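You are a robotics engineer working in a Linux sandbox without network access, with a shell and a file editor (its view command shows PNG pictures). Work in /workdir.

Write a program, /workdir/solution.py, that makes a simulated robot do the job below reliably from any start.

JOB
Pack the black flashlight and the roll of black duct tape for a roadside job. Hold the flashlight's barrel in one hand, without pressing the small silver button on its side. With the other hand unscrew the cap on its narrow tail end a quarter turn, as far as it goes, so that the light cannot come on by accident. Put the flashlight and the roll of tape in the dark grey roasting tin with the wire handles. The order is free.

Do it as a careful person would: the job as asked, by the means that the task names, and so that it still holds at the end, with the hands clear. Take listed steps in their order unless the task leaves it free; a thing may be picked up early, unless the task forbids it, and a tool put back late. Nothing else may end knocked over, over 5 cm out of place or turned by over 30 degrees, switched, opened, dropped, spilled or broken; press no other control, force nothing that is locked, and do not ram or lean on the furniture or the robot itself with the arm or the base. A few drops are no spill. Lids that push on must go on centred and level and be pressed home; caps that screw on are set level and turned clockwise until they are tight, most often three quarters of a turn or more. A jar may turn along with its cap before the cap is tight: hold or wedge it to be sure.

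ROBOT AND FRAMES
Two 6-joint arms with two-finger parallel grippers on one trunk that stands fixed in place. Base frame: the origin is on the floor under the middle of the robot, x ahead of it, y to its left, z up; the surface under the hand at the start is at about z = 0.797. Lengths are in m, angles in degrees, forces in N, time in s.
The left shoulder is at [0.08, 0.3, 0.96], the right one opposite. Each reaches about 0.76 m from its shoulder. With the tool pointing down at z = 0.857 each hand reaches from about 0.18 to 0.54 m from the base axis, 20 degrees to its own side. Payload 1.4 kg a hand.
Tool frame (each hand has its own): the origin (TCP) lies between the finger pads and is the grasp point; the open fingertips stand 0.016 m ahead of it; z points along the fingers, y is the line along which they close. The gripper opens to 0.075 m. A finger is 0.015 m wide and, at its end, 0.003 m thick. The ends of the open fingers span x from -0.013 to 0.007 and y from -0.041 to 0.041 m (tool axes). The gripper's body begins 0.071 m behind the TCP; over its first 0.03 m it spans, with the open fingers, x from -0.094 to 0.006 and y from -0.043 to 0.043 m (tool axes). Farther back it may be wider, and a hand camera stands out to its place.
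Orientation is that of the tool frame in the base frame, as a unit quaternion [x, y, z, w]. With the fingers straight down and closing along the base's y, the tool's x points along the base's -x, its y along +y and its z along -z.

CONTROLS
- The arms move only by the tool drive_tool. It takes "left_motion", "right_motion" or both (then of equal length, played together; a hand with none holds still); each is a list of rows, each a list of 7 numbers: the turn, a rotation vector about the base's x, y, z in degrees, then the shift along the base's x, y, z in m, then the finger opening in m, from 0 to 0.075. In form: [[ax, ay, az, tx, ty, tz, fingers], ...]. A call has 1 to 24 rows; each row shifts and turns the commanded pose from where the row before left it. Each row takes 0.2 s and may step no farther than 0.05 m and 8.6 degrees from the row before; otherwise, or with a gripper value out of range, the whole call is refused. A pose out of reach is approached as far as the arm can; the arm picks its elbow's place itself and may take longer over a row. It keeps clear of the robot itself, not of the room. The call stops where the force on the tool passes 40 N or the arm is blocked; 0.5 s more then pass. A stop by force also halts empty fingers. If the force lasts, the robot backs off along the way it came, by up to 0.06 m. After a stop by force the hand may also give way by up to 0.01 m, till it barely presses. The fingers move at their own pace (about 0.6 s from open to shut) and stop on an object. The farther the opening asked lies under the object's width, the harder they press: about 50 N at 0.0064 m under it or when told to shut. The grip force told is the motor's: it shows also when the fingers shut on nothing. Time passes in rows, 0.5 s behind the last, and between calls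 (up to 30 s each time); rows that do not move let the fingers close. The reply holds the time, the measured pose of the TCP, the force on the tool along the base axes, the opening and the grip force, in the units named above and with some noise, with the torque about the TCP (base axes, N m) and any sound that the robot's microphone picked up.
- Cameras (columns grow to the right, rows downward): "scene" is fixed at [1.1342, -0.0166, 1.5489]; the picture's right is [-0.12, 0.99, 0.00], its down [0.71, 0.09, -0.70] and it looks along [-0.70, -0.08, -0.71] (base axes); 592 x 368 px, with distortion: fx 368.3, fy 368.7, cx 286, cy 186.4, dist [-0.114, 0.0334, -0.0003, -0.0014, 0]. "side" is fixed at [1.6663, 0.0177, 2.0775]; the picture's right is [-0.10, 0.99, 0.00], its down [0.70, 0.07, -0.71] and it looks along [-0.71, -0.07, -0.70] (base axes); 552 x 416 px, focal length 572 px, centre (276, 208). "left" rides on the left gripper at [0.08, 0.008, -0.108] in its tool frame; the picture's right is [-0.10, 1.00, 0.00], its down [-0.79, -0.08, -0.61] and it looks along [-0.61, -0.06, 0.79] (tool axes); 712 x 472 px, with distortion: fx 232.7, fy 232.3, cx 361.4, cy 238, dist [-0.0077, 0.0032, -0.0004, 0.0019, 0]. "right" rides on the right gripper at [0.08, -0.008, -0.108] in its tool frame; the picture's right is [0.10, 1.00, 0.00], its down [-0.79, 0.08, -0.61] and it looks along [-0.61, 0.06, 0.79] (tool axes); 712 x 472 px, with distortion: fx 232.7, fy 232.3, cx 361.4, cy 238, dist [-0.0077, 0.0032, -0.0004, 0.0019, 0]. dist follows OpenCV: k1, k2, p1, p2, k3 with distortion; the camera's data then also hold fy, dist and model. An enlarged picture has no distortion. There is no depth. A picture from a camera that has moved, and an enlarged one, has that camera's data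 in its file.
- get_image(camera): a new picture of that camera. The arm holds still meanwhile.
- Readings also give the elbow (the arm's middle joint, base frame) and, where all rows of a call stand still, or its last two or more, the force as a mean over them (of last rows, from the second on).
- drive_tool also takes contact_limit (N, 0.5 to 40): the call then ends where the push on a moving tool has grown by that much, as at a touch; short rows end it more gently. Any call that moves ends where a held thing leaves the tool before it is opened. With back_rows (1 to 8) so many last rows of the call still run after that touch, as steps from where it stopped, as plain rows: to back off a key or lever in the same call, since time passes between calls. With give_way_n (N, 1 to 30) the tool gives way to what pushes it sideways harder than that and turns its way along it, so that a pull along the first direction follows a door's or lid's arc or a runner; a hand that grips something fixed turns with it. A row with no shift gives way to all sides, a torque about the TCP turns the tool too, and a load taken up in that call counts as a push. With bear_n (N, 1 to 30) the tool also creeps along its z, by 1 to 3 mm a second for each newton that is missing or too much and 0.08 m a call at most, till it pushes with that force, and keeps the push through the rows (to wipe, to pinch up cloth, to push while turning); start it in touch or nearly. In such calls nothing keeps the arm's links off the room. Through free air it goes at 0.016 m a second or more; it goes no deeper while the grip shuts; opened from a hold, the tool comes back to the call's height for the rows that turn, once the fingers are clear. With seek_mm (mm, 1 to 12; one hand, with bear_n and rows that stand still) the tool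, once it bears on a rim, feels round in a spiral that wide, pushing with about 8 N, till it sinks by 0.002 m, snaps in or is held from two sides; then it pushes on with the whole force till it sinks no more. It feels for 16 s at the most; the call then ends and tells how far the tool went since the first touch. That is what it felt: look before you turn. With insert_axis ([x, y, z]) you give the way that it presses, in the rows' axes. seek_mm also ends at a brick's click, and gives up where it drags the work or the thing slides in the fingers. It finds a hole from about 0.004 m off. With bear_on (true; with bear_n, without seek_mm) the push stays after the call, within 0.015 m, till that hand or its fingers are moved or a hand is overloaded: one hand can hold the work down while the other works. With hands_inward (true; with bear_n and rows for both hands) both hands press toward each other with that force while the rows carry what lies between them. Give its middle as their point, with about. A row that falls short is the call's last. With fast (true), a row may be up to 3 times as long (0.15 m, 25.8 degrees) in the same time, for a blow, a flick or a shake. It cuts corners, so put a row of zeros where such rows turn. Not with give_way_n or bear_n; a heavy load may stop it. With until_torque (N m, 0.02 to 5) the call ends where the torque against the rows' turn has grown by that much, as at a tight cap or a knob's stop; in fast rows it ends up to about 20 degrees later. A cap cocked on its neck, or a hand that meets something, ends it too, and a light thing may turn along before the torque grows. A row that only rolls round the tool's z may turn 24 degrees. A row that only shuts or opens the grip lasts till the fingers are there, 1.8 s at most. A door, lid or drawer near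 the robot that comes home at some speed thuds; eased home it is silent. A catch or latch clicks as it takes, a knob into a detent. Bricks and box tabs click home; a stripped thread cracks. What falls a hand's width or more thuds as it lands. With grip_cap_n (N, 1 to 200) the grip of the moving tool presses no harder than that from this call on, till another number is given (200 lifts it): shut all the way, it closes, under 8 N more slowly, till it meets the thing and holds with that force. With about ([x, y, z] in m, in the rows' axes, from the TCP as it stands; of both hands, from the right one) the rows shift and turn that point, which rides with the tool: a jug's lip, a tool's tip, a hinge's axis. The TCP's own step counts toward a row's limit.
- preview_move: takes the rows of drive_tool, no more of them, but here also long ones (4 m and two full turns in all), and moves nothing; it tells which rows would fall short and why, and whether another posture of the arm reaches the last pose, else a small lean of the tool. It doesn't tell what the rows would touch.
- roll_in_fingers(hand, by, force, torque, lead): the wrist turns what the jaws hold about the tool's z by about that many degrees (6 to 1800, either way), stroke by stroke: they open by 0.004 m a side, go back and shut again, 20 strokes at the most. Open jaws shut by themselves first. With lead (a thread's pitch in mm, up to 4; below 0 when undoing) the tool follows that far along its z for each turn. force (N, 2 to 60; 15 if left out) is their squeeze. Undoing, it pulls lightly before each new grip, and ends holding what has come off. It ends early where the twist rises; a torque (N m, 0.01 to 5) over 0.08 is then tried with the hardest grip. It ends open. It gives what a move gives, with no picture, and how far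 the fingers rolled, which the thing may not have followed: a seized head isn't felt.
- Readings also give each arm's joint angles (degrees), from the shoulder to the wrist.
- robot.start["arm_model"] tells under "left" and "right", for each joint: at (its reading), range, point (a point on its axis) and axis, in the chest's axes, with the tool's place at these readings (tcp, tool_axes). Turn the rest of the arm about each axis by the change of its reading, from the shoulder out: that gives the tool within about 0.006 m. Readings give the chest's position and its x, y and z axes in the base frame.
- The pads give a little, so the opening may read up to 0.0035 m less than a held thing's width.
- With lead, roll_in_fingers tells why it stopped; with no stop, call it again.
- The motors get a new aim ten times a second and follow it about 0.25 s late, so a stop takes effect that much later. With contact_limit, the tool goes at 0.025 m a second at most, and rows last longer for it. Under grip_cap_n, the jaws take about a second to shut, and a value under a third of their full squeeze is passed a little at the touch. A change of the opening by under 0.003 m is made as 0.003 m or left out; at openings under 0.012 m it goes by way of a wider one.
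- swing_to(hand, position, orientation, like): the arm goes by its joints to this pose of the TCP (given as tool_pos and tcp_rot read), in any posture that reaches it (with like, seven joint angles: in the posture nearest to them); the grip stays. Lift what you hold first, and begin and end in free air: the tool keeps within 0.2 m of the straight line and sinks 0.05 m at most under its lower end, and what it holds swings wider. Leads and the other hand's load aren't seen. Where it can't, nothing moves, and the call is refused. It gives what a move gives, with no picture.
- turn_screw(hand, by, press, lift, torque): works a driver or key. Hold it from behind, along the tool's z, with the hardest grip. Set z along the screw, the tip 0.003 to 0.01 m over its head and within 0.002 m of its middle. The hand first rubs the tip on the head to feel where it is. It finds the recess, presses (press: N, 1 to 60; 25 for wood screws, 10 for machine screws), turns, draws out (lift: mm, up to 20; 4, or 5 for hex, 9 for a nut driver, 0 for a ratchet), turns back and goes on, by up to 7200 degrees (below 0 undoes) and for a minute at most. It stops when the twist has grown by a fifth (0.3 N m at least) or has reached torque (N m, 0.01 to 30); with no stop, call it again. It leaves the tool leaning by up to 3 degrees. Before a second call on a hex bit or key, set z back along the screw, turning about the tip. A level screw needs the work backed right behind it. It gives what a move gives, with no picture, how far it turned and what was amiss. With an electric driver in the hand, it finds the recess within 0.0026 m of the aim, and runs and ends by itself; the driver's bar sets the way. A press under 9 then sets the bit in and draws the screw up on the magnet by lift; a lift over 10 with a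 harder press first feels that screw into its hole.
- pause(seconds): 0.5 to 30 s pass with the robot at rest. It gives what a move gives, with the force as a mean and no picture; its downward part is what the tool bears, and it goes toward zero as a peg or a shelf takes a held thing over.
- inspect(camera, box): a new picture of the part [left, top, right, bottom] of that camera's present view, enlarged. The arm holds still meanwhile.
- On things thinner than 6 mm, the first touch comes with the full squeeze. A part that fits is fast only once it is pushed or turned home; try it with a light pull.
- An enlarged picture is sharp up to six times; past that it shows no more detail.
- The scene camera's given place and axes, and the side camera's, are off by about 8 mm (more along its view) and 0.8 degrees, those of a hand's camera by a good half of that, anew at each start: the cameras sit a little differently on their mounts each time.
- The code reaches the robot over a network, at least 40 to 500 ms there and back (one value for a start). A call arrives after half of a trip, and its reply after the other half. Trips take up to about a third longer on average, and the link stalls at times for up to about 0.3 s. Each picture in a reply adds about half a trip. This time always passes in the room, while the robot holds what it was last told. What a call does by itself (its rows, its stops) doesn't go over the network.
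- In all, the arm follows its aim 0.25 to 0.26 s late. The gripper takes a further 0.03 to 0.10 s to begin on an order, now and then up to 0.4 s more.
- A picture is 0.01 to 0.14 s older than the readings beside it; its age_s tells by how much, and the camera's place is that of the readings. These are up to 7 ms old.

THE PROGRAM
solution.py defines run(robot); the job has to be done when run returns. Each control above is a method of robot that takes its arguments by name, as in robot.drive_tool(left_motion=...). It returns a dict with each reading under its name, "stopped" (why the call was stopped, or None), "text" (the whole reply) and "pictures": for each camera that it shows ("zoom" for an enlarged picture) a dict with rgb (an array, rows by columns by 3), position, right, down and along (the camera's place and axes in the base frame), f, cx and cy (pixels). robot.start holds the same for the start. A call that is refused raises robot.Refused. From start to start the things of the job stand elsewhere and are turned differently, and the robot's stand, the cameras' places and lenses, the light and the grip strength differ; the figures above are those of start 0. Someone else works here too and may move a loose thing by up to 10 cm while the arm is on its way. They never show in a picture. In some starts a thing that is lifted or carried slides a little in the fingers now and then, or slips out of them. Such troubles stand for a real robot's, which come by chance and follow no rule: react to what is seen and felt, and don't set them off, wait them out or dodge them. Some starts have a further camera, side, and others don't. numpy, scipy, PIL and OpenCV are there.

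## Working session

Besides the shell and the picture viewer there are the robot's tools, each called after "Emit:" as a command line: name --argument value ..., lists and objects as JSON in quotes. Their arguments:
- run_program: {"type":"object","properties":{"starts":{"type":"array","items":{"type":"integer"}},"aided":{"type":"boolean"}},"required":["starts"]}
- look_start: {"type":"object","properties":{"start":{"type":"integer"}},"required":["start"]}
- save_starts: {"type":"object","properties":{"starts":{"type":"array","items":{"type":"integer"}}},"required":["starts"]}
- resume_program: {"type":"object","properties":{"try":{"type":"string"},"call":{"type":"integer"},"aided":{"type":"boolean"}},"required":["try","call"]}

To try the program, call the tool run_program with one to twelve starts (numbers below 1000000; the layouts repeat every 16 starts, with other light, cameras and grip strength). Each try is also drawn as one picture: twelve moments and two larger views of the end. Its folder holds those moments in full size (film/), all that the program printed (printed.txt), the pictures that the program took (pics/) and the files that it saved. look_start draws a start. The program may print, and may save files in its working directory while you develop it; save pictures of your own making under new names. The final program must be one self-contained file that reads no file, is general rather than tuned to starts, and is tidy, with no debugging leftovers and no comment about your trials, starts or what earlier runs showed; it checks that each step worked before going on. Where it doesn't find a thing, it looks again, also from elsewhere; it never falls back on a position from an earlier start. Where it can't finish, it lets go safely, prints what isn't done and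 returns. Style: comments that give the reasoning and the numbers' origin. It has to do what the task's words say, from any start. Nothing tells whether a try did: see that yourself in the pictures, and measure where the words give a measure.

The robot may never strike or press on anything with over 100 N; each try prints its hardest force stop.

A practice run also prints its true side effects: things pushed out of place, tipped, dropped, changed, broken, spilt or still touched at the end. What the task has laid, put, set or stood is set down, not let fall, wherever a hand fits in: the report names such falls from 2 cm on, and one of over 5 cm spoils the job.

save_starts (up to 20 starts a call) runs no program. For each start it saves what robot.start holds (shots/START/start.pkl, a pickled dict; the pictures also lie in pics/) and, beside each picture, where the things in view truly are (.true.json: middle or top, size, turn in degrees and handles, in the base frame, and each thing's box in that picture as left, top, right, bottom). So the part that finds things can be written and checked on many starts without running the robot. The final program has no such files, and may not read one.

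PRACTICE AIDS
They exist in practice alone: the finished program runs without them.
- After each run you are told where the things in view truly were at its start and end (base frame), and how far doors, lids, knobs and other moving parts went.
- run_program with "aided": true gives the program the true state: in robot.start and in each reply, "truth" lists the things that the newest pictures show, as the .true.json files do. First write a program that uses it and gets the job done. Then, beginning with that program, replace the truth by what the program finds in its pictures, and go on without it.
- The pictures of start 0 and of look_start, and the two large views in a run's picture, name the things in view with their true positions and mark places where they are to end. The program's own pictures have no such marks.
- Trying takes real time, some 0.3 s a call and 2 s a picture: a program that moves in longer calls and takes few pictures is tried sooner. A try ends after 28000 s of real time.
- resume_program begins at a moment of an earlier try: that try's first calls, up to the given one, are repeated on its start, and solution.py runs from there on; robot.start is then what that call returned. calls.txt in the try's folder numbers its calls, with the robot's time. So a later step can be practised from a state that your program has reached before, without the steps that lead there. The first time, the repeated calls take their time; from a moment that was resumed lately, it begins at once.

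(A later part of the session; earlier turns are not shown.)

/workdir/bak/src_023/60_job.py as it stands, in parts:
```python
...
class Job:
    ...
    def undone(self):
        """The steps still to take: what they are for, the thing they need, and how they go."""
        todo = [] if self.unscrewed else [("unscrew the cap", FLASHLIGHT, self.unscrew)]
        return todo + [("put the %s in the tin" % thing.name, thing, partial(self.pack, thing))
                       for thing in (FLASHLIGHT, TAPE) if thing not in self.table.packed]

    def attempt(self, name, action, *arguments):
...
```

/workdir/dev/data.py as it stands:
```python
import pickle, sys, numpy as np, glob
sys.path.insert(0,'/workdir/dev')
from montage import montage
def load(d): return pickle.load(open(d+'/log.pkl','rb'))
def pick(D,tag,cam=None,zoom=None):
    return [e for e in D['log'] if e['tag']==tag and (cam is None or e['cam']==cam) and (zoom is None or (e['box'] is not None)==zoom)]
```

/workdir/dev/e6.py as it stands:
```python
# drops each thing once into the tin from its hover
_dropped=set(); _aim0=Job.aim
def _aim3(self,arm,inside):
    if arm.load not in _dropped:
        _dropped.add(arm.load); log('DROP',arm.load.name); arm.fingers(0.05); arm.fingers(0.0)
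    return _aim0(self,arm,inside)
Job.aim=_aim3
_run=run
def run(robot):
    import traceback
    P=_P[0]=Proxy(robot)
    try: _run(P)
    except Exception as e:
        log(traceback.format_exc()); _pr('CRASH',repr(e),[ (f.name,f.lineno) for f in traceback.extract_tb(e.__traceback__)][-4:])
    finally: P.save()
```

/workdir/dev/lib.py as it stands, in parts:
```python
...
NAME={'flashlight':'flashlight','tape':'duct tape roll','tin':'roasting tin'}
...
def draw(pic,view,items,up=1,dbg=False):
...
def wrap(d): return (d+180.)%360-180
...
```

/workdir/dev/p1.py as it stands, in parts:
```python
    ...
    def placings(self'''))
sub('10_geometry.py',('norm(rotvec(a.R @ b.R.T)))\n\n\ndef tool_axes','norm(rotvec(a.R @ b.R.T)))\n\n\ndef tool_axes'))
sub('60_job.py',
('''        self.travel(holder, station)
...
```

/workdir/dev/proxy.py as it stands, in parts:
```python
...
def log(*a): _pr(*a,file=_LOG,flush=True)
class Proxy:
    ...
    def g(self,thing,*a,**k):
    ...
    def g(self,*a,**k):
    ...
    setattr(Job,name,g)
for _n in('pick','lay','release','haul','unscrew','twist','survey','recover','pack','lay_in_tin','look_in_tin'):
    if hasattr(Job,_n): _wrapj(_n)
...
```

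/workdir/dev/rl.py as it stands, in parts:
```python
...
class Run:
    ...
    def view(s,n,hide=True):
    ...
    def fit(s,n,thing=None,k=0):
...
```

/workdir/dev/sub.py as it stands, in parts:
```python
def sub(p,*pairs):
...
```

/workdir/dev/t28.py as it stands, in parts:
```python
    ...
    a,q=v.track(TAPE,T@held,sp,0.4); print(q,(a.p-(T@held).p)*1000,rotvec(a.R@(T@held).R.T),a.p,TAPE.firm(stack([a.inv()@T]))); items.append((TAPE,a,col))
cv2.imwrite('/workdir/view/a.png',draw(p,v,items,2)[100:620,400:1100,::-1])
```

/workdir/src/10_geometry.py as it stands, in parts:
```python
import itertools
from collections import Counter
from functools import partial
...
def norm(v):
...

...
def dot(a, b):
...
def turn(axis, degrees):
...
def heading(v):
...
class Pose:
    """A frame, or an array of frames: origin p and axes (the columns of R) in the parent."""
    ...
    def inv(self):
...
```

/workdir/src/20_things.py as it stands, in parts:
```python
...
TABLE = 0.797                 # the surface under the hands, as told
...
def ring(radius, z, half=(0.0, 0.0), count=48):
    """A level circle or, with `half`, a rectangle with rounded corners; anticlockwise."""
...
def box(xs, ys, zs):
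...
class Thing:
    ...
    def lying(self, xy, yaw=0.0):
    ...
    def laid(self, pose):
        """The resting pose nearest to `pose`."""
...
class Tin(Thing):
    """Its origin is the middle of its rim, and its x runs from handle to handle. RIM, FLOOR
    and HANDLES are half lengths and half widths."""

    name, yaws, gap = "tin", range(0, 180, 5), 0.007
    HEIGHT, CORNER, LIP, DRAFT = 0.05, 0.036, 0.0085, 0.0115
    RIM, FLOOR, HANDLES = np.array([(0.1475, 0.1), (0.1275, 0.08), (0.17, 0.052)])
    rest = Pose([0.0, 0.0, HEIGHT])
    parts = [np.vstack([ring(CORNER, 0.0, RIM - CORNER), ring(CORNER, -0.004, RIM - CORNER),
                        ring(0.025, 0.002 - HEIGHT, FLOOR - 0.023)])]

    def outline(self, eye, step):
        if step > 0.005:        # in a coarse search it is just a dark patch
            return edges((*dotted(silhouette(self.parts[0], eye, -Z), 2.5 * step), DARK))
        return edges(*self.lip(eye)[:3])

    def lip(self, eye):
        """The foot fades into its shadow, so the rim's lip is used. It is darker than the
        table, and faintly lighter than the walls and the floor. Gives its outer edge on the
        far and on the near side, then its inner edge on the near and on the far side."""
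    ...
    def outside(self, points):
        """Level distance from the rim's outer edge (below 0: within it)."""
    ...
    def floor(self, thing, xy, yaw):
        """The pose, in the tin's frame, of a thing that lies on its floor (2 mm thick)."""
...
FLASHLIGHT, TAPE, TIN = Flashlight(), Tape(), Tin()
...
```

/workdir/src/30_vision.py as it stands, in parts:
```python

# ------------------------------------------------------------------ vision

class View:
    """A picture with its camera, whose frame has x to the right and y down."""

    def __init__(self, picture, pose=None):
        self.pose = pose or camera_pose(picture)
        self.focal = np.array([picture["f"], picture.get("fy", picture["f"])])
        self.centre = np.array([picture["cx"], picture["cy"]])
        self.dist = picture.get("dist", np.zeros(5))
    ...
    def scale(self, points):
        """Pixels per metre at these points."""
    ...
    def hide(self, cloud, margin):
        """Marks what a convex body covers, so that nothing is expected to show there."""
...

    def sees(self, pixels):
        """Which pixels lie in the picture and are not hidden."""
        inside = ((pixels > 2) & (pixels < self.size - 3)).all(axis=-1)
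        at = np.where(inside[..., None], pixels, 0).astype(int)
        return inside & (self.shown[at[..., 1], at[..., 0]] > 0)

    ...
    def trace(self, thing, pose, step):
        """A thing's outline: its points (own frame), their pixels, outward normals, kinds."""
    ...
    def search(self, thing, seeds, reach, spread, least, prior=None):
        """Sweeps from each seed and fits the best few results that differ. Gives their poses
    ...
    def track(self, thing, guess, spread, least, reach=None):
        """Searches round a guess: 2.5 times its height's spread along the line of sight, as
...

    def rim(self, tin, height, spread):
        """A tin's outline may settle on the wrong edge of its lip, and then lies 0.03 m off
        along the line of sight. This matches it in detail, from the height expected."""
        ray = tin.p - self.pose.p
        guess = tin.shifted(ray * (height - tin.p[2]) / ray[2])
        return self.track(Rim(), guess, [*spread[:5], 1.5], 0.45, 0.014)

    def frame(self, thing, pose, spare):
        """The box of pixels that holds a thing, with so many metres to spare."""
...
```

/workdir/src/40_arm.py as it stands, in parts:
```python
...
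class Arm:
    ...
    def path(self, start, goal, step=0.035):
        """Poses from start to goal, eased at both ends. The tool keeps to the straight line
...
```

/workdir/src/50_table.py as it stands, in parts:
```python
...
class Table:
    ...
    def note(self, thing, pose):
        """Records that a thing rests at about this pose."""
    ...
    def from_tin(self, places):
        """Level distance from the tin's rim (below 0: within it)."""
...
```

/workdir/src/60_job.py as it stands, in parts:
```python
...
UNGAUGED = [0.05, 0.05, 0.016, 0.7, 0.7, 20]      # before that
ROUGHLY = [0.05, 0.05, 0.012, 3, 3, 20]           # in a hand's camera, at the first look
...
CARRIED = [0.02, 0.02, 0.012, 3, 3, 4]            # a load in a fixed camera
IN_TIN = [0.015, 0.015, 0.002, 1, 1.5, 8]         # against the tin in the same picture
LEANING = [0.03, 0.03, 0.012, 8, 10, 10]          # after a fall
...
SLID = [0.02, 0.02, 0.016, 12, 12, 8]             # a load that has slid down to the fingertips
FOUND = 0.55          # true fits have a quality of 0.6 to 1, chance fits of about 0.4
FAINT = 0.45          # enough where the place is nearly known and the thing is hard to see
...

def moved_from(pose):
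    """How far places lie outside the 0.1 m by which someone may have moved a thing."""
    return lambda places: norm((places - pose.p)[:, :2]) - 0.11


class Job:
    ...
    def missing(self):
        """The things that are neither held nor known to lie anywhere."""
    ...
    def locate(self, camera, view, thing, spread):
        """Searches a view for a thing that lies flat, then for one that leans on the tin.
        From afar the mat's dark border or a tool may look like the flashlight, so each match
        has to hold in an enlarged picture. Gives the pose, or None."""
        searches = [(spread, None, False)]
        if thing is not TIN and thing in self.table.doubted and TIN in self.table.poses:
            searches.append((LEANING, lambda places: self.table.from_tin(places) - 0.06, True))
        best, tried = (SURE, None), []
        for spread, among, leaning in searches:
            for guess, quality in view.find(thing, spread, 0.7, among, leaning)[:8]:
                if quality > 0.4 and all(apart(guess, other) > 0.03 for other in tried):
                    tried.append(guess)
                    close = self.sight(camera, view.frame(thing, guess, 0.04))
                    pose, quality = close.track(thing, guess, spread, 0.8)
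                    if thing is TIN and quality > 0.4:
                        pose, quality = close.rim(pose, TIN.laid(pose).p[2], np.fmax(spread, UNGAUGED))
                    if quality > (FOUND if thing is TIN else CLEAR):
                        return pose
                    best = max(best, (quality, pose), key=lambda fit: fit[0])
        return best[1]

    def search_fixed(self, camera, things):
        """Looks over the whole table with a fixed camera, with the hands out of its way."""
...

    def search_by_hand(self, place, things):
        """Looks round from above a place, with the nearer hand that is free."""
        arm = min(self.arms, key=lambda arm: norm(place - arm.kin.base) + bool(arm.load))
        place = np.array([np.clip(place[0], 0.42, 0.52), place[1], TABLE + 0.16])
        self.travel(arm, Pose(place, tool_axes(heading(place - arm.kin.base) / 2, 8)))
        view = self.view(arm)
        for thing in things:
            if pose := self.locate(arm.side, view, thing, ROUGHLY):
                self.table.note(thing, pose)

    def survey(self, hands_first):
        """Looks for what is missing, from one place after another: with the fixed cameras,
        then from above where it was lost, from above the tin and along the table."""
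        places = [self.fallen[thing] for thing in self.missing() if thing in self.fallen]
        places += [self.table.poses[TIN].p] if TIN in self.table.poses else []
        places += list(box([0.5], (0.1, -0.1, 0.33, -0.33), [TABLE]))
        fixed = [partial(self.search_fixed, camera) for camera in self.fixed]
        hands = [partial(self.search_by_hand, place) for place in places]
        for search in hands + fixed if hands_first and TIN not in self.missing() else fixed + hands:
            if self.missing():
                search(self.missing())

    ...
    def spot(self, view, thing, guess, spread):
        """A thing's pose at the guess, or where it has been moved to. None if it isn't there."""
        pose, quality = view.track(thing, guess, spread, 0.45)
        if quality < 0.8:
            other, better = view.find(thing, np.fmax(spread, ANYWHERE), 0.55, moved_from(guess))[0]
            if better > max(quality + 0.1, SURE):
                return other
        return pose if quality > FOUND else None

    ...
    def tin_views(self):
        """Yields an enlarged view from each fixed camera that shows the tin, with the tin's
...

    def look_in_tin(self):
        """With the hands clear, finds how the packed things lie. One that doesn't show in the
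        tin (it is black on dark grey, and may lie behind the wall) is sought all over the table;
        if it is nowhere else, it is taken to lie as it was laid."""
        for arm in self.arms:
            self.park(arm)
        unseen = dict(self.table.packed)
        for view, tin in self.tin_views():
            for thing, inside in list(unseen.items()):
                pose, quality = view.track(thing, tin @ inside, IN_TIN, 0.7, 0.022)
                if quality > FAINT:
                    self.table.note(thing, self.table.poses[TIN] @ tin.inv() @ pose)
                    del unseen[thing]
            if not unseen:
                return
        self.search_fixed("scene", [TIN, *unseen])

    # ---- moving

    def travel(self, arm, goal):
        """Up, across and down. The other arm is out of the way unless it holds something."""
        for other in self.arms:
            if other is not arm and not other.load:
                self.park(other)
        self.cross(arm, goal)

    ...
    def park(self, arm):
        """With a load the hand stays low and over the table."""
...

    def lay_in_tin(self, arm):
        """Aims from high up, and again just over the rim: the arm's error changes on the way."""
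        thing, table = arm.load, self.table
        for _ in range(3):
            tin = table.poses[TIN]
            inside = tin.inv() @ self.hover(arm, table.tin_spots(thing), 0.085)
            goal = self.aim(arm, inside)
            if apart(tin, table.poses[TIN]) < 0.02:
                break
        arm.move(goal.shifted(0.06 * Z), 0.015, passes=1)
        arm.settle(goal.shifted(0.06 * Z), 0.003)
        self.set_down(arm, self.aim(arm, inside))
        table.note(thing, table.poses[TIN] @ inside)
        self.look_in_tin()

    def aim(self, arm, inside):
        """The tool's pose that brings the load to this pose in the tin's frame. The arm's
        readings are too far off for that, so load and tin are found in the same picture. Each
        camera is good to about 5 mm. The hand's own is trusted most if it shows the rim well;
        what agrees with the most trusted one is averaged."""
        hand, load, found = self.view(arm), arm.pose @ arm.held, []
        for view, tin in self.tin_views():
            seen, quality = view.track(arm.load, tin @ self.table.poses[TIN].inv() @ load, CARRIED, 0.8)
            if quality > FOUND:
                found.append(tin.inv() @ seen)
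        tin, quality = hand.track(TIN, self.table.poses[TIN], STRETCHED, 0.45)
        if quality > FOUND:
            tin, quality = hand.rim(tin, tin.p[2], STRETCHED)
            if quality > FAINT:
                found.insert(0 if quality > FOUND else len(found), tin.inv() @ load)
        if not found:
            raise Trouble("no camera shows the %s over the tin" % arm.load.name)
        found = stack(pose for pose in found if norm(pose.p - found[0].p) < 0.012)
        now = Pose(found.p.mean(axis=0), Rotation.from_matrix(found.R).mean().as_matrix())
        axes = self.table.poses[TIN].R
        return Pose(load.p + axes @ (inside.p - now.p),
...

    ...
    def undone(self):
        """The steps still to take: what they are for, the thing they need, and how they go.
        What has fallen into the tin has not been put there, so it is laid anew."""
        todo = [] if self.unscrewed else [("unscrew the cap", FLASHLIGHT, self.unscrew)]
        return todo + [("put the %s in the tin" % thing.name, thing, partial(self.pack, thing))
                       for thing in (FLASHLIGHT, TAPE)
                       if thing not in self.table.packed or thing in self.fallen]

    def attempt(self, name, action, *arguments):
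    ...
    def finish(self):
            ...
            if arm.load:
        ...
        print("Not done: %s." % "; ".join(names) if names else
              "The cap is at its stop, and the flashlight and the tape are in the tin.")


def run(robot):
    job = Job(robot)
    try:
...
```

```bash
cd /workdir/dev; cat > t33.py <<'E'
from lib import *
import os
from multiprocessing import Pool
def cases():
    out=[]
    for d in sorted(glob.glob('/workdir/runs/0[23]*_start*')):
        if not os.path.exists(d+'/log.pkl'): continue
        D=load(d); pics={e['n']:e for e in D['log']}; last={}
        for f in D['fits']:
            e=pics.get(f['n'])
            if e and f['thing']=='tin' and f['how']=='track' and e['cam'] in('scene','side') and e['box'] is not None and e['tag'] in('','look_in_tin') and f['args'][-1]==0.014 and f['pose'] and 'roasting tin' in e['truth']:
                if f['n'] not in last or f['q']>last[f['n']]['q']: last[f['n']]=f
        for n,f in last.items():
            if f['q']>0.45: out.append((d[-14:],n,pics[n]['tag'],pics[n]['cam'],pics[n]['pic'],f['cam'],f['pose'],pics[n]['truth']))
    return out
if __name__=='__main__':
    C=cases(); pickle.dump(C,open('/workdir/dev/intin.pkl','wb')); print(len(C),Counter((c[2],c[3]) for c in C))
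E
python3 t33.py
cat > t34.py <<'E'
from lib import *
from multiprocessing import Pool
cv2.setNumThreads(1)
C=pickle.load(open('/workdir/dev/intin.pkl','rb'))
def one(c):
    name,n,tag,cam,pic,cp,tp,T=c; v=View(pic,Pose(*cp)); tin=Pose(*tp)
    v.hide(tin(ring(TIN.CORNER-TIN.LIP,0.0,TIN.RIM-TIN.CORNER))*1.0,0.0); v.shown=1-v.shown
    v.shown=cv2.erode(v.shown,np.ones((3,3),np.uint8),iterations=int(0.003*v.scale(tin.p)))
    tt=T['roasting tin']; ax=turn(Z,tt['yaw']); ax=ax@turn(Z,180*(dot(ax[:,0],tin.R[:,0])<0)); res=[]
    for th in (FLASHLIGHT,TAPE):
        t0=time.process_time()
        seeds=[tin@TIN.floor(th,(x,0.0),yaw) for x in (-0.07,0,0.07) for yaw in th.yaws]
        pose,q=v.search(th,seeds,0.05,[0.05,0.05,0.002,1,1.5,20],0.7)[0]
        t=T.get(NAME[th.name]); tr=ax.T@(np.array(t['centre'])-tt['centre']) if t else np.ones(3); isin=TIN.outside(tr)<-0.02
        err=norm((tin.inv()@pose).p[:2]-tr[:2]) if pose else 9
        dh=wrap(heading((tin.inv()@pose).R[:,0])-heading(ax.T@np.array(T['lockout tail cap']['axis']))) if pose and th is FLASHLIGHT and 'lockout tail cap' in T else 0
        res.append((th.name,bool(isin),round(float(q),2),round(err*1000),round(dh),round(time.process_time()-t0,1)))
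    return name,n,cam,res
if __name__=='__main__':
    R=Pool(2).map(one,C)
    for k in (0,1):
        print(R[0][3][k][0],'time',np.mean([r[3][k][5] for r in R]))
        print(' negatives',sorted([r[3][k][2] for r in R if not r[3][k][1]],reverse=True)[:14])
        print(' positives',sorted([(r[3][k][2],r[3][k][3],r[3][k][4],r[2][1]) for r in R if r[3][k][1]]))
E
time python3 t34.py
```

```text
73 Counter({('', 'scene'): 26, ('look_in_tin', 'scene'): 25, ('', 'side'): 13, ('look_in_tin', 'side'): 9})
flashlight time 0.6123287671232877
 negatives [0.37, 0.32, 0.32, 0.32, 0.31, 0.31, 0.3, 0.29, 0.29, 0.29, 0.29, 0.29, 0.28, 0.28]
 positives [(0.32, 122, -97, 'c'), (0.32, 131, -64, 'c'), (0.37, 89, -32, 'c'), (0.38, 12, -8, 'i'), (0.39, 155, 95, 'c'), (0.42, 74, 173, 'i'), (0.44, 35, -177, 'i'), (0.45, 54, 1, 'c'), (0.45, 69, 131, 'c'), (0.47, 20, -1, 'c'), (0.48, 30, 172, 'c'), (0.48, 55, -3, 'c'), (0.49, 18, 169, 'c'), (0.5, 21, -4, 'c'), (0.51, 16, 11, 'c'), (0.51, 18, 12, 'c'), (0.51, 26, 173, 'i'), (0.51, 30, 176, 'c'), (0.51, 71, 6, 'c'), (0.52, 18, -1, 'c'), (0.53, 17, 12, 'i'), (0.53, 31, 175, 'i'), (0.54, 10, -4, 'i'), (0.54, 21, 0, 'c'), (0.54, 32, 167, 'c'), (0.56, 18, 13, 'i'), (0.56, 32, 172, 'c'), (0.57, 14, -1, 'i'), (0.59, 14, 175, 'c'), (0.59, 18, 1, 'c'), (0.59, 21, -1, 'c'), (0.59, 22, -1, 'c'), (0.61, 29, 180, 'c'), (0.7, 14, 0, 'c')]
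tape time 0.04657534246575343
 negatives [0.26, 0.24, 0.24, 0.24, 0.24, 0.23, 0.22, 0.22, 0.21, 0.2, 0.2, 0.2, 0.2, 0.19]
 positives [(0.86, 1, 0, 'c'), (0.86, 1, 0, 'c'), (0.86, 1, 0, 'c'), (0.87, 0, 0, 'c'), (0.87, 1, 0, 'c'), (0.87, 1, 0, 'c'), (0.88, 1, 0, 'c'), (0.88, 1, 0, 'i'), (0.89, 1, 0, 'i'), (0.9, 0, 0, 'i'), (0.9, 1, 0, 'c'), (0.9, 1, 0, 'c'), (0.9, 1, 0, 'i'), (0.91, 2, 0, 'c'), (0.92, 0, 0, 'i'), (0.92, 1, 0, 'c'), (0.92, 1, 0, 'c'), (0.92, 2, 0, 'c'), (0.94, 1, 0, 'c'), (0.96, 1, 0, 'c'), (0.96, 1, 0, 'i')]
real	0m26.928s
user	0m49.666s
sys	0m0.167s
```

```bash
cd /workdir/dev; cat > t35.py <<'E'
from lib import *
C=[c for c in pickle.load(open('/workdir/dev/intin.pkl','rb')) if c[2]]
ims=[]
for c in C[::3][:12]:
    name,n,tag,cam,pic,cp,tp,T=c; v=View(pic,Pose(*cp)); tin=Pose(*tp)
    tt=T['roasting tin']; ax=turn(Z,tt['yaw']); ax=ax@turn(Z,180*(dot(ax[:,0],tin.R[:,0])<0))
    tr=ax.T@(np.array(T['flashlight']['centre'])-tt['centre']); h=heading(ax.T@np.array(T['lockout tail cap']['axis']))
    pose=tin@TIN.floor(FLASHLIGHT,tr,h)
    b=v.frame(FLASHLIGHT,pose,0.02); cx,cy=(b[:2]+b[2:])/2; r=max(b[2:]-b[:2])/2
    up=340/(2*r); im=np.clip(pic['rgb']*2.2,0,255).astype(np.uint8)
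    M=np.array([[up,0,-(cx-r)*up],[0,up,-(cy-r)*up]]); im=cv2.warpAffine(im,M,(340,340),flags=cv2.INTER_CUBIC)
    for p in v.trace(FLASHLIGHT,pose,0.012)[1]: cv2.circle(im,tuple(int(x) for x in M@np.r_[p,1]),1,(0,255,0),-1)
    cv2.putText(im,'%s %s %.0f'%(name[-8:],cam,v.scale(pose.p)),(3,14),0,0.45,(255,255,0),1); ims.append(im)
cv2.imwrite('/workdir/view/a.png',np.vstack([np.hstack(ims[i:i+4]) for i in (0,4,8)])[...,::-1])
E
python3 t35.py
```

```text
(no output)
```

View /workdir/view/a.png

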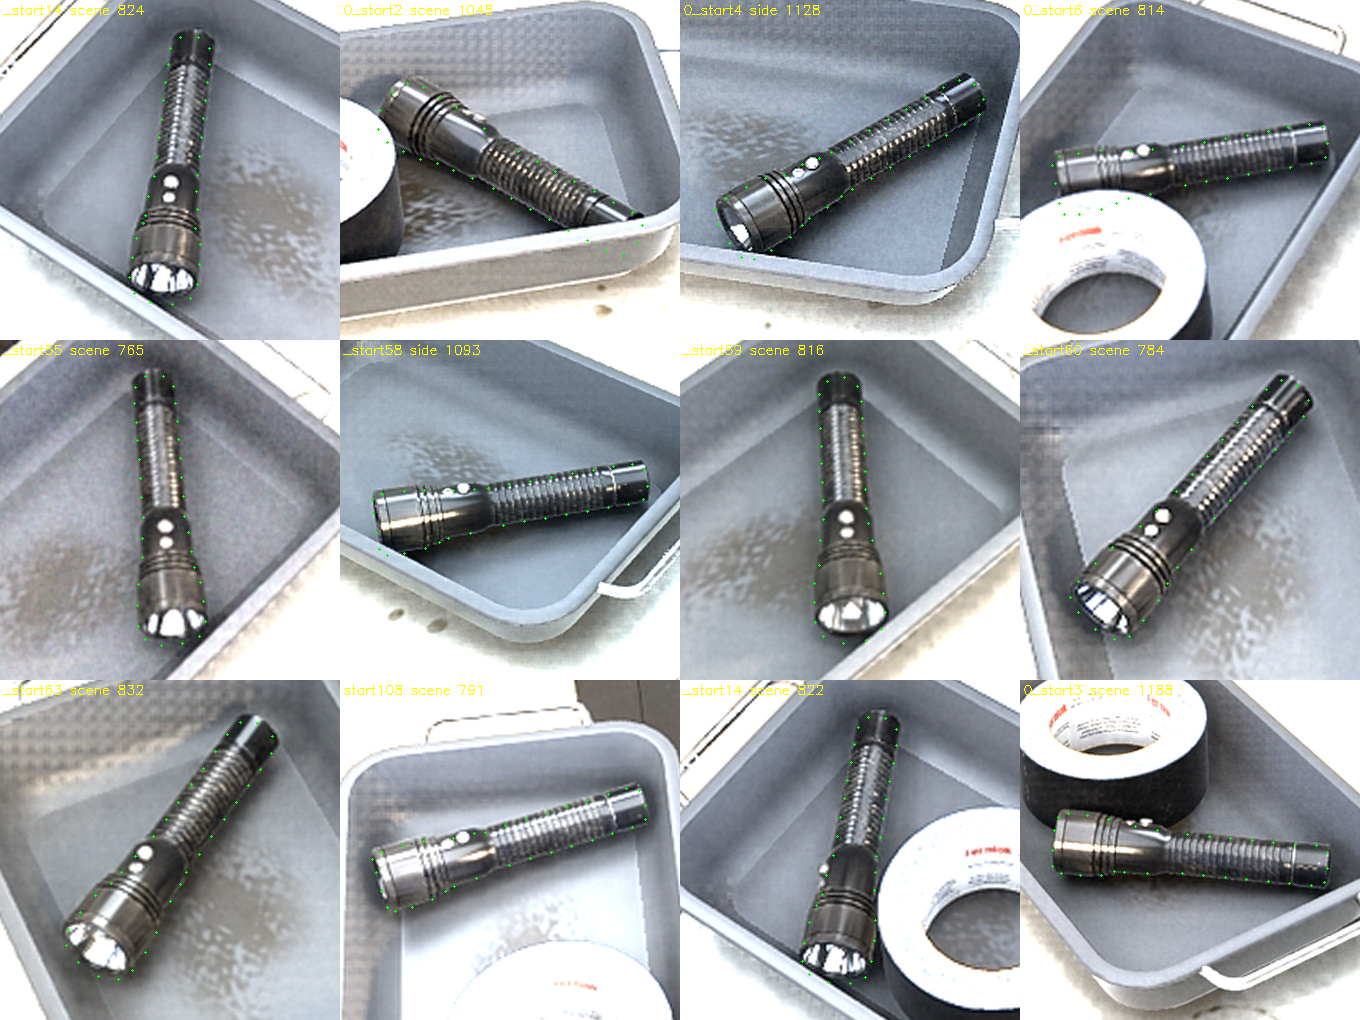

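```bash
cd /workdir/dev; cat > t34.py <<'E'
from lib import *
from multiprocessing import Pool
cv2.setNumThreads(1)
C=pickle.load(open('/workdir/dev/intin.pkl','rb'))
def disc(d): d=int(round(d))|1; return cv2.getStructuringElement(cv2.MORPH_ELLIPSE,(d,d))
def prep(v,tin,mode):
    s=v.scale(tin.p); B=v.layers[0][...,0].copy()
    if mode[0]=='open': B=cv2.morphologyEx(B,cv2.MORPH_OPEN,disc(mode[1]*s))
    if mode[0]=='hat':
        O=cv2.morphologyEx(B,cv2.MORPH_OPEN,disc(mode[1]*s)); B=np.maximum(O-mode[2]*(B-O),0); B=cv2.morphologyEx(B,cv2.MORPH_OPEN,disc(mode[1]*s))
    v.layers[0][...,0]=B
def one(a):
    c,mode=a
    name,n,tag,cam,pic,cp,tp,T=c; v=View(pic,Pose(*cp)); tin=Pose(*tp); prep(v,tin,mode)
    v.hide(tin(ring(TIN.CORNER-TIN.LIP-0.003,0.0,TIN.RIM-TIN.CORNER)),0.0); v.shown=1-v.shown
    tt=T['roasting tin']; ax=turn(Z,tt['yaw']); ax=ax@turn(Z,180*(dot(ax[:,0],tin.R[:,0])<0)); th=FLASHLIGHT
    t=T.get(NAME['tape']); tr=ax.T@(np.array(t['centre'])-tt['centre']) if t else np.ones(3)
    if TIN.outside(tr)<-0.02: v.hide((tin@TIN.floor(TAPE,tr,0))(TAPE.parts[0]),0.003)
    seeds=[tin@TIN.floor(th,(x,0.0),yaw) for x in (-0.07,0,0.07) for yaw in th.yaws]
    pose,q=v.search(th,seeds,0.05,[0.05,0.05,0.002,1,1.5,20],0.7)[0]
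    t=T.get(NAME[th.name]); tr=ax.T@(np.array(t['centre'])-tt['centre']) if t else np.ones(3); isin=TIN.outside(tr)<-0.02
    err=norm((tin.inv()@pose).p[:2]-tr[:2]) if pose else 9
    dh=wrap(heading((tin.inv()@pose).R[:,0])-heading(ax.T@np.array(T['lockout tail cap']['axis']))) if pose and 'lockout tail cap' in T else 0
    return bool(isin),round(float(q),2),round(err*1000),round(dh)
if __name__=='__main__':
  P=Pool(2)
  for mode in eval(sys.argv[1]):
    R=P.map(one,[(c,mode) for c in C]); pos=[r[1:] for r in R if r[0]]; good=[r for r in pos if r[1]<9 and abs(r[2])<8]
    print(mode,'neg',sorted([r[1] for r in R if not r[0]],reverse=True)[:4],'good',len(good),'of',len(pos),'q',np.percentile([g[0] for g in good] or [0],[0,25,50]),'err',np.mean([g[1] for g in good] or [0]).round(1),'bad',sorted([r for r in pos if r not in good],reverse=True)[:8])
E
time python3 t34.py "[('open',0.004),('open',0.008),('open',0.012),('hat',0.006,1.0),('hat',0.01,1.0),('hat',0.006,2.0)]"
```

```text
('open', 0.004) neg [0.34, 0.32, 0.3, 0.3] good 1 of 34 q [0.54 0.54 0.54] err 3.0 bad [(0.65, 21, -1), (0.63, 11, -2), (0.61, 18, 1), (0.59, 21, -9), (0.58, 12, 0), (0.57, 18, -1), (0.57, 15, -2), (0.56, 24, 0)]
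('open', 0.008) neg [0.35, 0.32, 0.32, 0.32] good 10 of 34 q [0.62  0.73  0.765] err 3.6 bad [(0.63, 16, 173), (0.6, 21, 0), (0.58, 21, -1), (0.57, 12, -2), (0.54, 23, 0), (0.51, 20, 3), (0.5, 41, 170), (0.5, 33, 173)]
('open', 0.012) neg [0.34, 0.34, 0.31, 0.3] good 17 of 34 q [0.55 0.71 0.77] err 3.8 bad [(0.59, 26, 1), (0.59, 21, -1), (0.57, 22, -8), (0.53, 23, 0), (0.52, 25, 0), (0.51, 16, 12), (0.51, 9, 169), (0.5, 33, 165)]
('hat', 0.006, 1.0) neg [0.42, 0.38, 0.38, 0.37] good 25 of 34 q [0.47 0.66 0.7 ] err 3.7 bad [(0.8, 26, -2), (0.68, 20, -3), (0.68, 20, -4), (0.65, 26, -2), (0.64, 24, 179), (0.6, 56, -4), (0.59, 26, -1), (0.56, 56, 3)]
('hat', 0.01, 1.0) neg [0.42, 0.4, 0.4, 0.35] good 30 of 34 q [0.59   0.6925 0.73  ] err 3.3 bad [(0.67, 27, -3), (0.63, 20, -3), (0.6, 20, 0), (0.55, 9, 7)]
('hat', 0.006, 2.0) neg [0.42, 0.41, 0.4, 0.39] good 28 of 34 q [0.57 0.64 0.68] err 3.5 bad [(0.66, 26, -2), (0.62, 20, 1), (0.61, 43, 179), (0.6, 20, 1), (0.55, 56, 0), (0.55, 21, 178)]
real	2m40.302s
user	4m50.726s
sys	0m0.475s
```

```bash
cd /workdir/dev; time python3 t34.py "[('hat',0.01,2.0),('hat',0.013,1.0),('hat',0.013,2.0),('hat',0.016,1.5)]"; grep -n "track #3[789]. flashlight" ../runs/030_start108/log.txt | cut -c1-150
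```

```text
('hat', 0.01, 2.0) neg [0.41, 0.4, 0.4, 0.39] good 32 of 34 q [0.46  0.555 0.605] err 3.4 bad [(0.68, 19, -178), (0.66, 15, -1)]
('hat', 0.013, 1.0) neg [0.4, 0.4, 0.39, 0.38] good 33 of 34 q [0.44 0.67 0.71] err 2.8 bad [(0.54, 17, 170)]
('hat', 0.013, 2.0) neg [0.42, 0.41, 0.39, 0.39] good 32 of 34 q [0.43   0.5075 0.58  ] err 3.7 bad [(0.64, 22, 176), (0.63, 14, -2)]
('hat', 0.016, 1.5) neg [0.41, 0.4, 0.36, 0.36] good 32 of 34 q [0.49   0.5475 0.62  ] err 3.5 bad [(0.52, 19, -175), (0.49, 17, 169)]
453:  Ztrack #370 flashlight q=0.48 0.4s p[657  89 837] h104 t11 off[ 2.1 27.7 -1.9] rot[ 0.1 -1.4  1.7] true[ 476 -108  818] cap90.0
461:  track #375 flashlight q=0.92 0.4s p[475 -95 823] h-51 t1 off[ 3.9 -5.4  9.7] rot[-0.1  3.8  4.4] true[ 476 -108  818] cap90.0
464:  track #378 flashlight q=0.94 0.4s p[ 475 -100  824] h-52 t2 off[-0.1 -4.9  0.1] rot[-0.   0.4 -0.3] true[ 476 -108  818] cap90.0
468:  track #382 flashlight q=0.94 0.4s p[ 475 -102  823] h-52 t0 off[-0.2 -2.2 -0.5] rot[ 0.1 -1.4  0.1] true[ 476 -108  818] cap90.0
479:  track #393 flashlight q=0.88 0.2s p[ 475 -104  853] h-52 t1 off[ 0.1 -0.3  0.6] rot[ 0.   0.8 -0.2] true[ 477 -108  846] cap90.0
484:  track #396 flashlight q=0.88 0.2s p[ 472 -111  901] h-50 t2 off[-0.2  0.1 -0.7] rot[-0.  -0.2 -0.2] true[ 474 -117  894] cap90.0
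488:  Ztrack #397 flashlight q=0.42 0.2s p[ 496 -122  914] h-51 t1 off[ 24.7 -11.2  13.1] rot[-0.   2.6 -1.3] true[ 474 -117  894] cap90.0
492:  Ztrack #398 flashlight q=0.30 0.2s p[ 467 -107  900] h-48 t1 off[-5.3  4.4 -1.3] rot[-0.   0.4  2.1] true[ 474 -117  894] cap90.0
real	1m51.996s
user	3m23.001s
sys	0m0.391s
```

```bash
cd /workdir/dev; cat > t36.py <<'E'
from rl import *
import os
def dull(v,p):
    size=int(0.013*v.scale(p))|1; disc=cv2.getStructuringElement(cv2.MORPH_ELLIPSE,(size,size)); B=v.layers[0][...,0].copy()
    O=cv2.morphologyEx(B,cv2.MORPH_OPEN,disc); v.layers={0:np.dstack([cv2.morphologyEx(np.maximum(2*O-B,0),cv2.MORPH_OPEN,disc),v.layers[0][...,1]])}
ims=[]
for name,ns in (('030_start108',(375,378,382)),('030_start14',(138,143,147)),('030_start3',(245,))):
    r=Run(name)
    for n in ns:
        pose,guess,f=r.fit(n,'flashlight'); v=r.view(n)
        if n==245: guess=FLASHLIGHT.lying((0.495,-0.08),-38); f['args']=(ROUGHLY,0.45)
        dull(v,guess.p); p,q=v.track(FLASHLIGHT,guess,*f['args']); print(name,n,'%.2f'%f['q'],pose.p,'->','%.2f'%q,p.p,int(heading(p.R[:,0])))
        pic=dict(rgb=np.repeat(np.clip(v.layers[0][...,:1]*2.5,0,255),3,2).astype(np.uint8)); ims.append(cv2.resize(draw(pic,v,[(FLASHLIGHT,p,(0,255,0))])[:,150:570],(315,354)))
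ims.append(ims[0]*0); cv2.imwrite('/workdir/view/a.png',np.vstack([np.hstack(ims[:4]),np.hstack(ims[4:])])[...,::-1])
rows=[]
for d in sorted(glob.glob('/workdir/runs/0[23]*_start*')):
    if not os.path.exists(d+'/log.pkl'): continue
    D=load(d); pics={e['n']:e for e in D['log']}; tins={}
    for f in D['fits']:
        e=pics.get(f['n'])
        if not e or e['tag']!='lay_in_tin' or e['cam'] not in('scene','side') or f['how']!='track' or not f['pose']: continue
        if f['thing']=='tin' and (f['n'] not in tins or f['q']>tins[f['n']]['q']): tins[f['n']]=f
        if f['thing']=='flashlight':
            v=View(e['pic'],Pose(*f['cam'])); g=Pose(*f['guess']); tin=Pose(*tins[f['n']]['pose']); T=e['truth']; tt=T['roasting tin']
            ax=turn(Z,tt['yaw']); ax=ax@turn(Z,180*(dot(ax[:,0],tin.R[:,0])<0)); tr=ax.T@(np.array(T['flashlight']['centre'])-tt['centre']-0.025*Z)
            dull(v,g.p); p,q=v.track(FLASHLIGHT,g,CARRIED,0.8)
            rows.append((round(float(f['q']),2),round(1000*norm((tin.inv()@Pose(*f['pose'])).p[:2]-tr[:2])),round(float(q),2),round(1000*norm((tin.inv()@p).p[:2]-tr[:2]))))
print(len(rows),sorted(rows))
E
python3 t36.py
```

```text
030_start108 375 0.92 [ 0.4754 -0.0948  0.8234] -> 0.76 [ 0.4716 -0.09    0.8256] -51
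030_start108 378 0.94 [ 0.4753 -0.0997  0.8235] -> 0.58 [ 0.4718 -0.0951  0.8139] -51
030_start108 382 0.94 [ 0.4751 -0.1019  0.8231] -> 0.64 [ 0.4775 -0.104   0.8214] -51
030_start14 138 0.77 [ 0.4532 -0.0347  0.823 ] -> 0.73 [ 0.4498 -0.0313  0.8166] -56
030_start14 143 0.79 [ 0.4537 -0.0354  0.8218] -> 0.75 [ 0.4504 -0.0327  0.8168] -56
030_start14 147 0.66 [ 0.4656 -0.0519  0.8266] -> 0.60 [ 0.4519 -0.034   0.8202] -57
030_start3 245 0.45 [ 0.4729 -0.0682  0.8582] -> 0.87 [ 0.4987 -0.079   0.8202] -31
44 [(0.3, 18, 0.45, 6), (0.36, 16, 0.48, 5), (0.39, 16, 0.46, 6), (0.41, 11, 0.5, 1), (0.41, 17, 0.44, 4), (0.41, 33, 0.47, 15), (0.42, 18, 0.52, 5), (0.42, 19, 0.5, 2), (0.43, 10, 0.64, 3), (0.43, 15, 0.49, 4), (0.44, 14, 0.6, 10), (0.45, 21, 0.58, 9), (0.46, 31, 0.59, 1), (0.47, 11, 0.57, 3), (0.47, 11, 0.66, 10), (0.47, 19, 0.57, 4), (0.48, 20, 0.39, 10), (0.49, 28, 0.69, 4), (0.5, 15, 0.53, 3), (0.5, 19, 0.6, 3), (0.51, 17, 0.56, 5), (0.6, 46, 0.58, 2), (0.64, 16, 0.56, 4), (0.65, 16, 0.63, 9), (0.67, 1, 0.66, 4), (0.68, 4, 0.53, 10), (0.69, 3, 0.43, 9), (0.69, 6, 0.71, 3), (0.71, 6, 0.72, 6), (0.74, 2, 0.53, 7), (0.74, 2, 0.77, 2), (0.74, 3, 0.67, 5), (0.75, 1, 0.5, 5), (0.75, 3, 0.79, 1), (0.75, 4, 0.7, 2), (0.76, 4, 0.64, 2), (0.77, 3, 0.67, 3), (0.78, 1, 0.62, 9), (0.78, 10, 0.59, 8), (0.8, 6, 0.45, 3), (0.81, 4, 0.67, 3), (0.82, 2, 0.62, 5), (0.83, 4, 0.58, 10), (0.86, 6, 0.66, 7)]
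```

View /workdir/view/a.png

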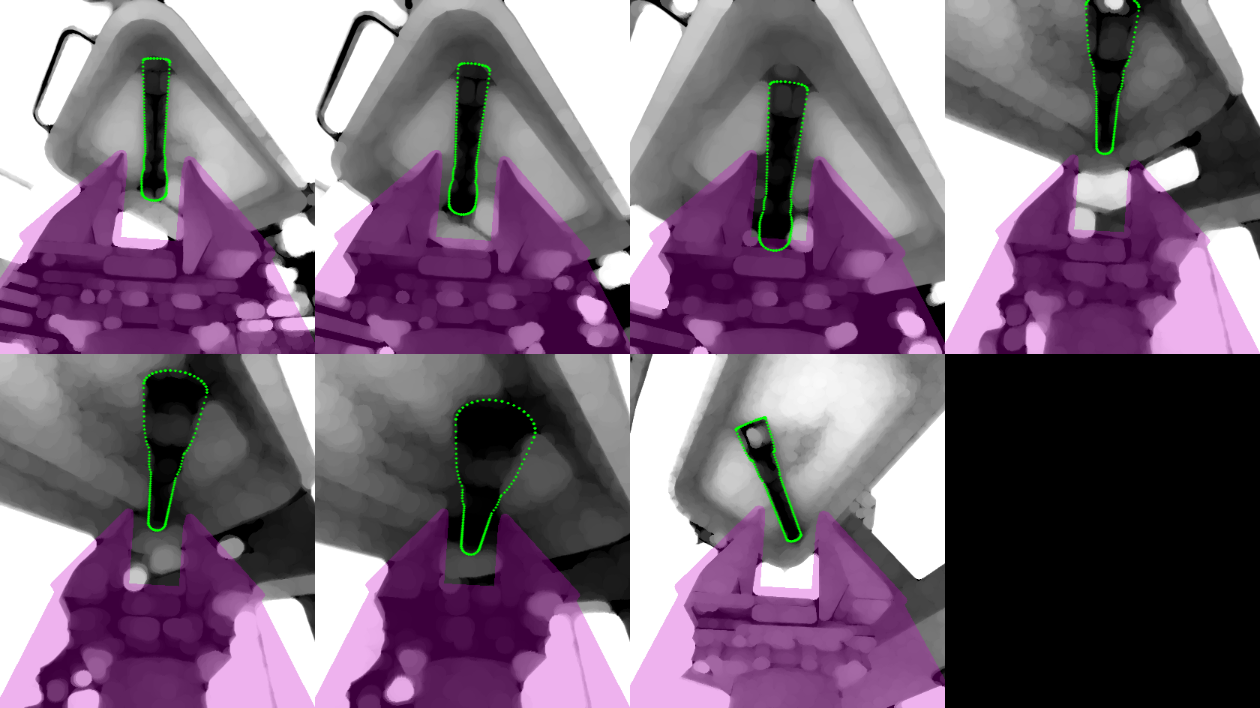

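```bash
cd /workdir; cat > dev/p2.py <<'E'
from sub import sub
sub('10_geometry.py',('import itertools\n','import copy\nimport itertools\n'))
sub('20_things.py',
('''                        ring(0.025, 0.002 - HEIGHT, FLOOR - 0.023)])]
''','''                        ring(0.025, 0.002 - HEIGHT, FLOOR - 0.023)])]
    mouth = ring(CORNER - LIP - 0.003, 0.0, RIM - CORNER)       # just inside the lip
'''))
sub('30_vision.py',
('''    def sees(self, pixels):''','''    def through(self, window):
        """Hides all but what shows through a convex window."""
        self.shown[:] = 1
        self.hide(window, 0.0)
        self.shown ^= 1

    def dulled(self, place):
        """Taken overall, the flashlight is about as bright as the tin, but it is full of glints.
        In this copy of the view, bright marks that are under 13 mm wide there are dark."""
        disc = cv2.getStructuringElement(cv2.MORPH_ELLIPSE, (int(0.013 * self.scale(place)) | 1,) * 2)
        bright, blue = cv2.split(self.layers[0])
        mirrored = np.maximum(2 * cv2.morphologyEx(bright, cv2.MORPH_OPEN, disc) - bright, 0)
        view = copy.copy(self)
        view.layers = {0: np.dstack([cv2.morphologyEx(mirrored, cv2.MORPH_OPEN, disc), blue])}
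        return view

    def sees(self, pixels):'''),
('''    def rim(self, tin''','''    def track_by_tin(self, thing, guess, spread, least):
        """Tracks a thing that may have the tin behind it."""
        pose, quality = self.track(thing, guess, spread, least)
        if thing is FLASHLIGHT and quality < SURE:
            return self.dulled(guess.p).track(thing, guess, spread, least)
        return pose, quality

    def rim(self, tin'''),
('''# ------------------------------------------------------------------ vision

''','''# ------------------------------------------------------------------ vision

FOUND = 0.55          # true fits have a quality of 0.6 to 1, chance fits of about 0.4
FAINT = 0.45          # enough where the place is nearly known and the thing is hard to see
SURE = 0.7            # what a fit needs that is the best of a whole search
CLEAR = 0.85          # so good that nothing else need be tried


'''))
sub('60_job.py',
(('FOUND = 0.55 ','\n\ndef moved_from'),''),
('IN_TIN = [0.015, 0.015, 0.002, 1, 1.5, 8]         # against','IN_TIN = [0.05, 0.05, 0.002, 1, 1.5, 20]          # against'),
('''                        pose, quality = close.rim(pose, TIN.laid(pose).p[2], np.fmax(spread, UNGAUGED))
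''','''                        pose, quality = close.rim(pose, TIN.laid(pose).p[2], np.fmax(spread, UNGAUGED))
                    if thing is not TIN and pose and norm(pose.p - guess.p) > 0.045:
                        continue
'''),
('''    def search_by_hand(self''','''    def search_tin(self, things):
        """Looks for things on the tin's floor, with the hands clear. Gives those not seen."""
        for arm in self.arms:
            self.park(arm)
        unseen, packed = set(things) - {TIN}, self.table.packed
        for view, tin in self.tin_views():
            view.through(tin(TIN.mouth))
            for thing in (TAPE, FLASHLIGHT):            # the tape may hide part of the flashlight
                if thing in unseen:
                    seeds = [tin @ TIN.floor(thing, spot, spot[2])
                             for spot in box((-0.08, 0.0, 0.08), (-0.03, 0.03), thing.yaws)]
                    clear = view.dulled(tin.p) if thing is FLASHLIGHT else view
                    pose, quality = clear.search(thing, seeds, 0.045, IN_TIN, 0.7)[0]
                    if (quality > (FAINT if thing in packed else FOUND)
                            and TIN.outside((tin.inv() @ pose)(thing.foot)).max() < 0):
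                        self.table.note(thing, self.table.poses[TIN] @ tin.inv() @ pose)
                        unseen.remove(thing)
                if thing in packed:
                    view.hide((tin @ packed[thing])(thing.parts[0]), 0.003)
            if not unseen:
                break
        return unseen

    def search_by_hand(self'''),
('''        """Looks for what is missing, from one place after another: with the fixed cameras,
        then from above where it was lost, from above the tin and along the table."""
        places = [self.fallen[thing] for thing in self.missing() if thing in self.fallen]
        places += [self.table.poses[TIN].p] if TIN in self.table.poses else []
        places += list(box([0.5], (0.1, -0.1, 0.33, -0.33), [TABLE]))
        fixed = [partial(self.search_fixed, camera) for camera in self.fixed]
''','''        """Looks for what is missing, from one place after another: with the fixed cameras, in
        the tin first, then from above where it was lost, above the tin and along the table."""
        places = [self.fallen[thing] for thing in self.missing() if thing in self.fallen]
        fixed = [partial(self.search_fixed, camera) for camera in self.fixed]
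        if TIN in self.table.poses:
            places.append(self.table.poses[TIN].p)
            fixed.insert(0, self.search_tin)
        places += list(box([0.5], (0.1, -0.1, 0.33, -0.33), [TABLE]))
'''),
('''        pose, quality = view.track(thing, guess, spread, 0.45)
        if quality < 0.8:
''','''        track = view.track_by_tin if self.table.from_tin(guess.p) < 0.03 else view.track
        pose, quality = track(thing, guess, spread, 0.45)
        if quality < 0.8:
'''),
(('    def look_in_tin(self):','    # ---- moving'),''),
('''        self.look_in_tin()
''','''        # What doesn't show in the tin (it may lie behind the wall) is sought all over the
        # table. If it is nowhere else, it is taken to lie as it was laid.
        if unseen := self.search_tin(table.packed):
            self.search_fixed("scene", [TIN, *unseen])
'''),
('''            seen, quality = view.track(arm.load, tin @ self.table.poses[TIN].inv() @ load, CARRIED, 0.8)
''','''            guess = tin @ self.table.poses[TIN].inv() @ load
            seen, quality = view.track_by_tin(arm.load, guess, CARRIED, 0.8)
'''),
('''        """The steps still to take: what they are for, the thing they need, and how they go.
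        What has fallen into the tin has not been put there, so it is laid anew."""
''','''        """The steps still to take: what they are for, the thing they need, and how they go."""
'''),
('''                       for thing in (FLASHLIGHT, TAPE)
                       if thing not in self.table.packed or thing in self.fallen]
''','''                       for thing in (FLASHLIGHT, TAPE) if thing not in self.table.packed]
'''),
('''              "The cap is at its stop, and the flashlight and the tape are in the tin.")
''','''              "The cap is at its stop, and the flashlight and the tape are in the tin.")
        for thing in self.fallen:
            if thing in self.table.packed:
                print("The %s was not set down there: it slipped and fell in." % thing.name)
'''))
E
cd dev; python3 p2.py; cd ..; sed -n 1,22p src/60_job.py; cat src/*.py | awk 'length>104{print FILENAME": "$0}'; sed -i "s/'look_in_tin'):/'search_tin'):/" dev/proxy.py; dev/mk.sh dev/e6.py
```

```text
# ----------------------------------------------------------------- the job

# How far a thing may lie from where it is expected (m along, degrees about its own axes).
ANYWHERE = [0.05, 0.05, 0.006, 0.5, 0.5, 20]      # in a fixed camera
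GAUGED = [0.05, 0.05, 0.002, 0.7, 0.7, 20]        # the tin, once its height there is known
UNGAUGED = [0.05, 0.05, 0.016, 0.7, 0.7, 20]      # before that
ROUGHLY = [0.05, 0.05, 0.012, 3, 3, 20]           # in a hand's camera, at the first look
CLOSELY = [0.01, 0.01, 0.008, 2.5, 2.5, 5]        # after a short move of that hand
STRETCHED = [0.03, 0.03, 0.018, 4, 4, 5]          # the same at full reach, where the arm errs most
CARRIED = [0.02, 0.02, 0.012, 3, 3, 4]            # a load in a fixed camera
IN_TIN = [0.05, 0.05, 0.002, 1, 1.5, 20]          # against the tin in the same picture
LEANING = [0.03, 0.03, 0.012, 8, 10, 10]          # after a fall
IN_HAND = {FLASHLIGHT: [0.008, 0.002, 0.002, 1, 4, 3], TAPE: [0.006, 0.003, 0.006, 4, 8, 4]}
SLID = [0.02, 0.02, 0.016, 12, 12, 8]             # a load that has slid down to the fingertips


def moved_from(pose):
    """How far places lie outside the 0.1 m by which someone may have moved a thing."""
    return lambda places: norm((places - pose.p)[:, :2]) - 0.11
```

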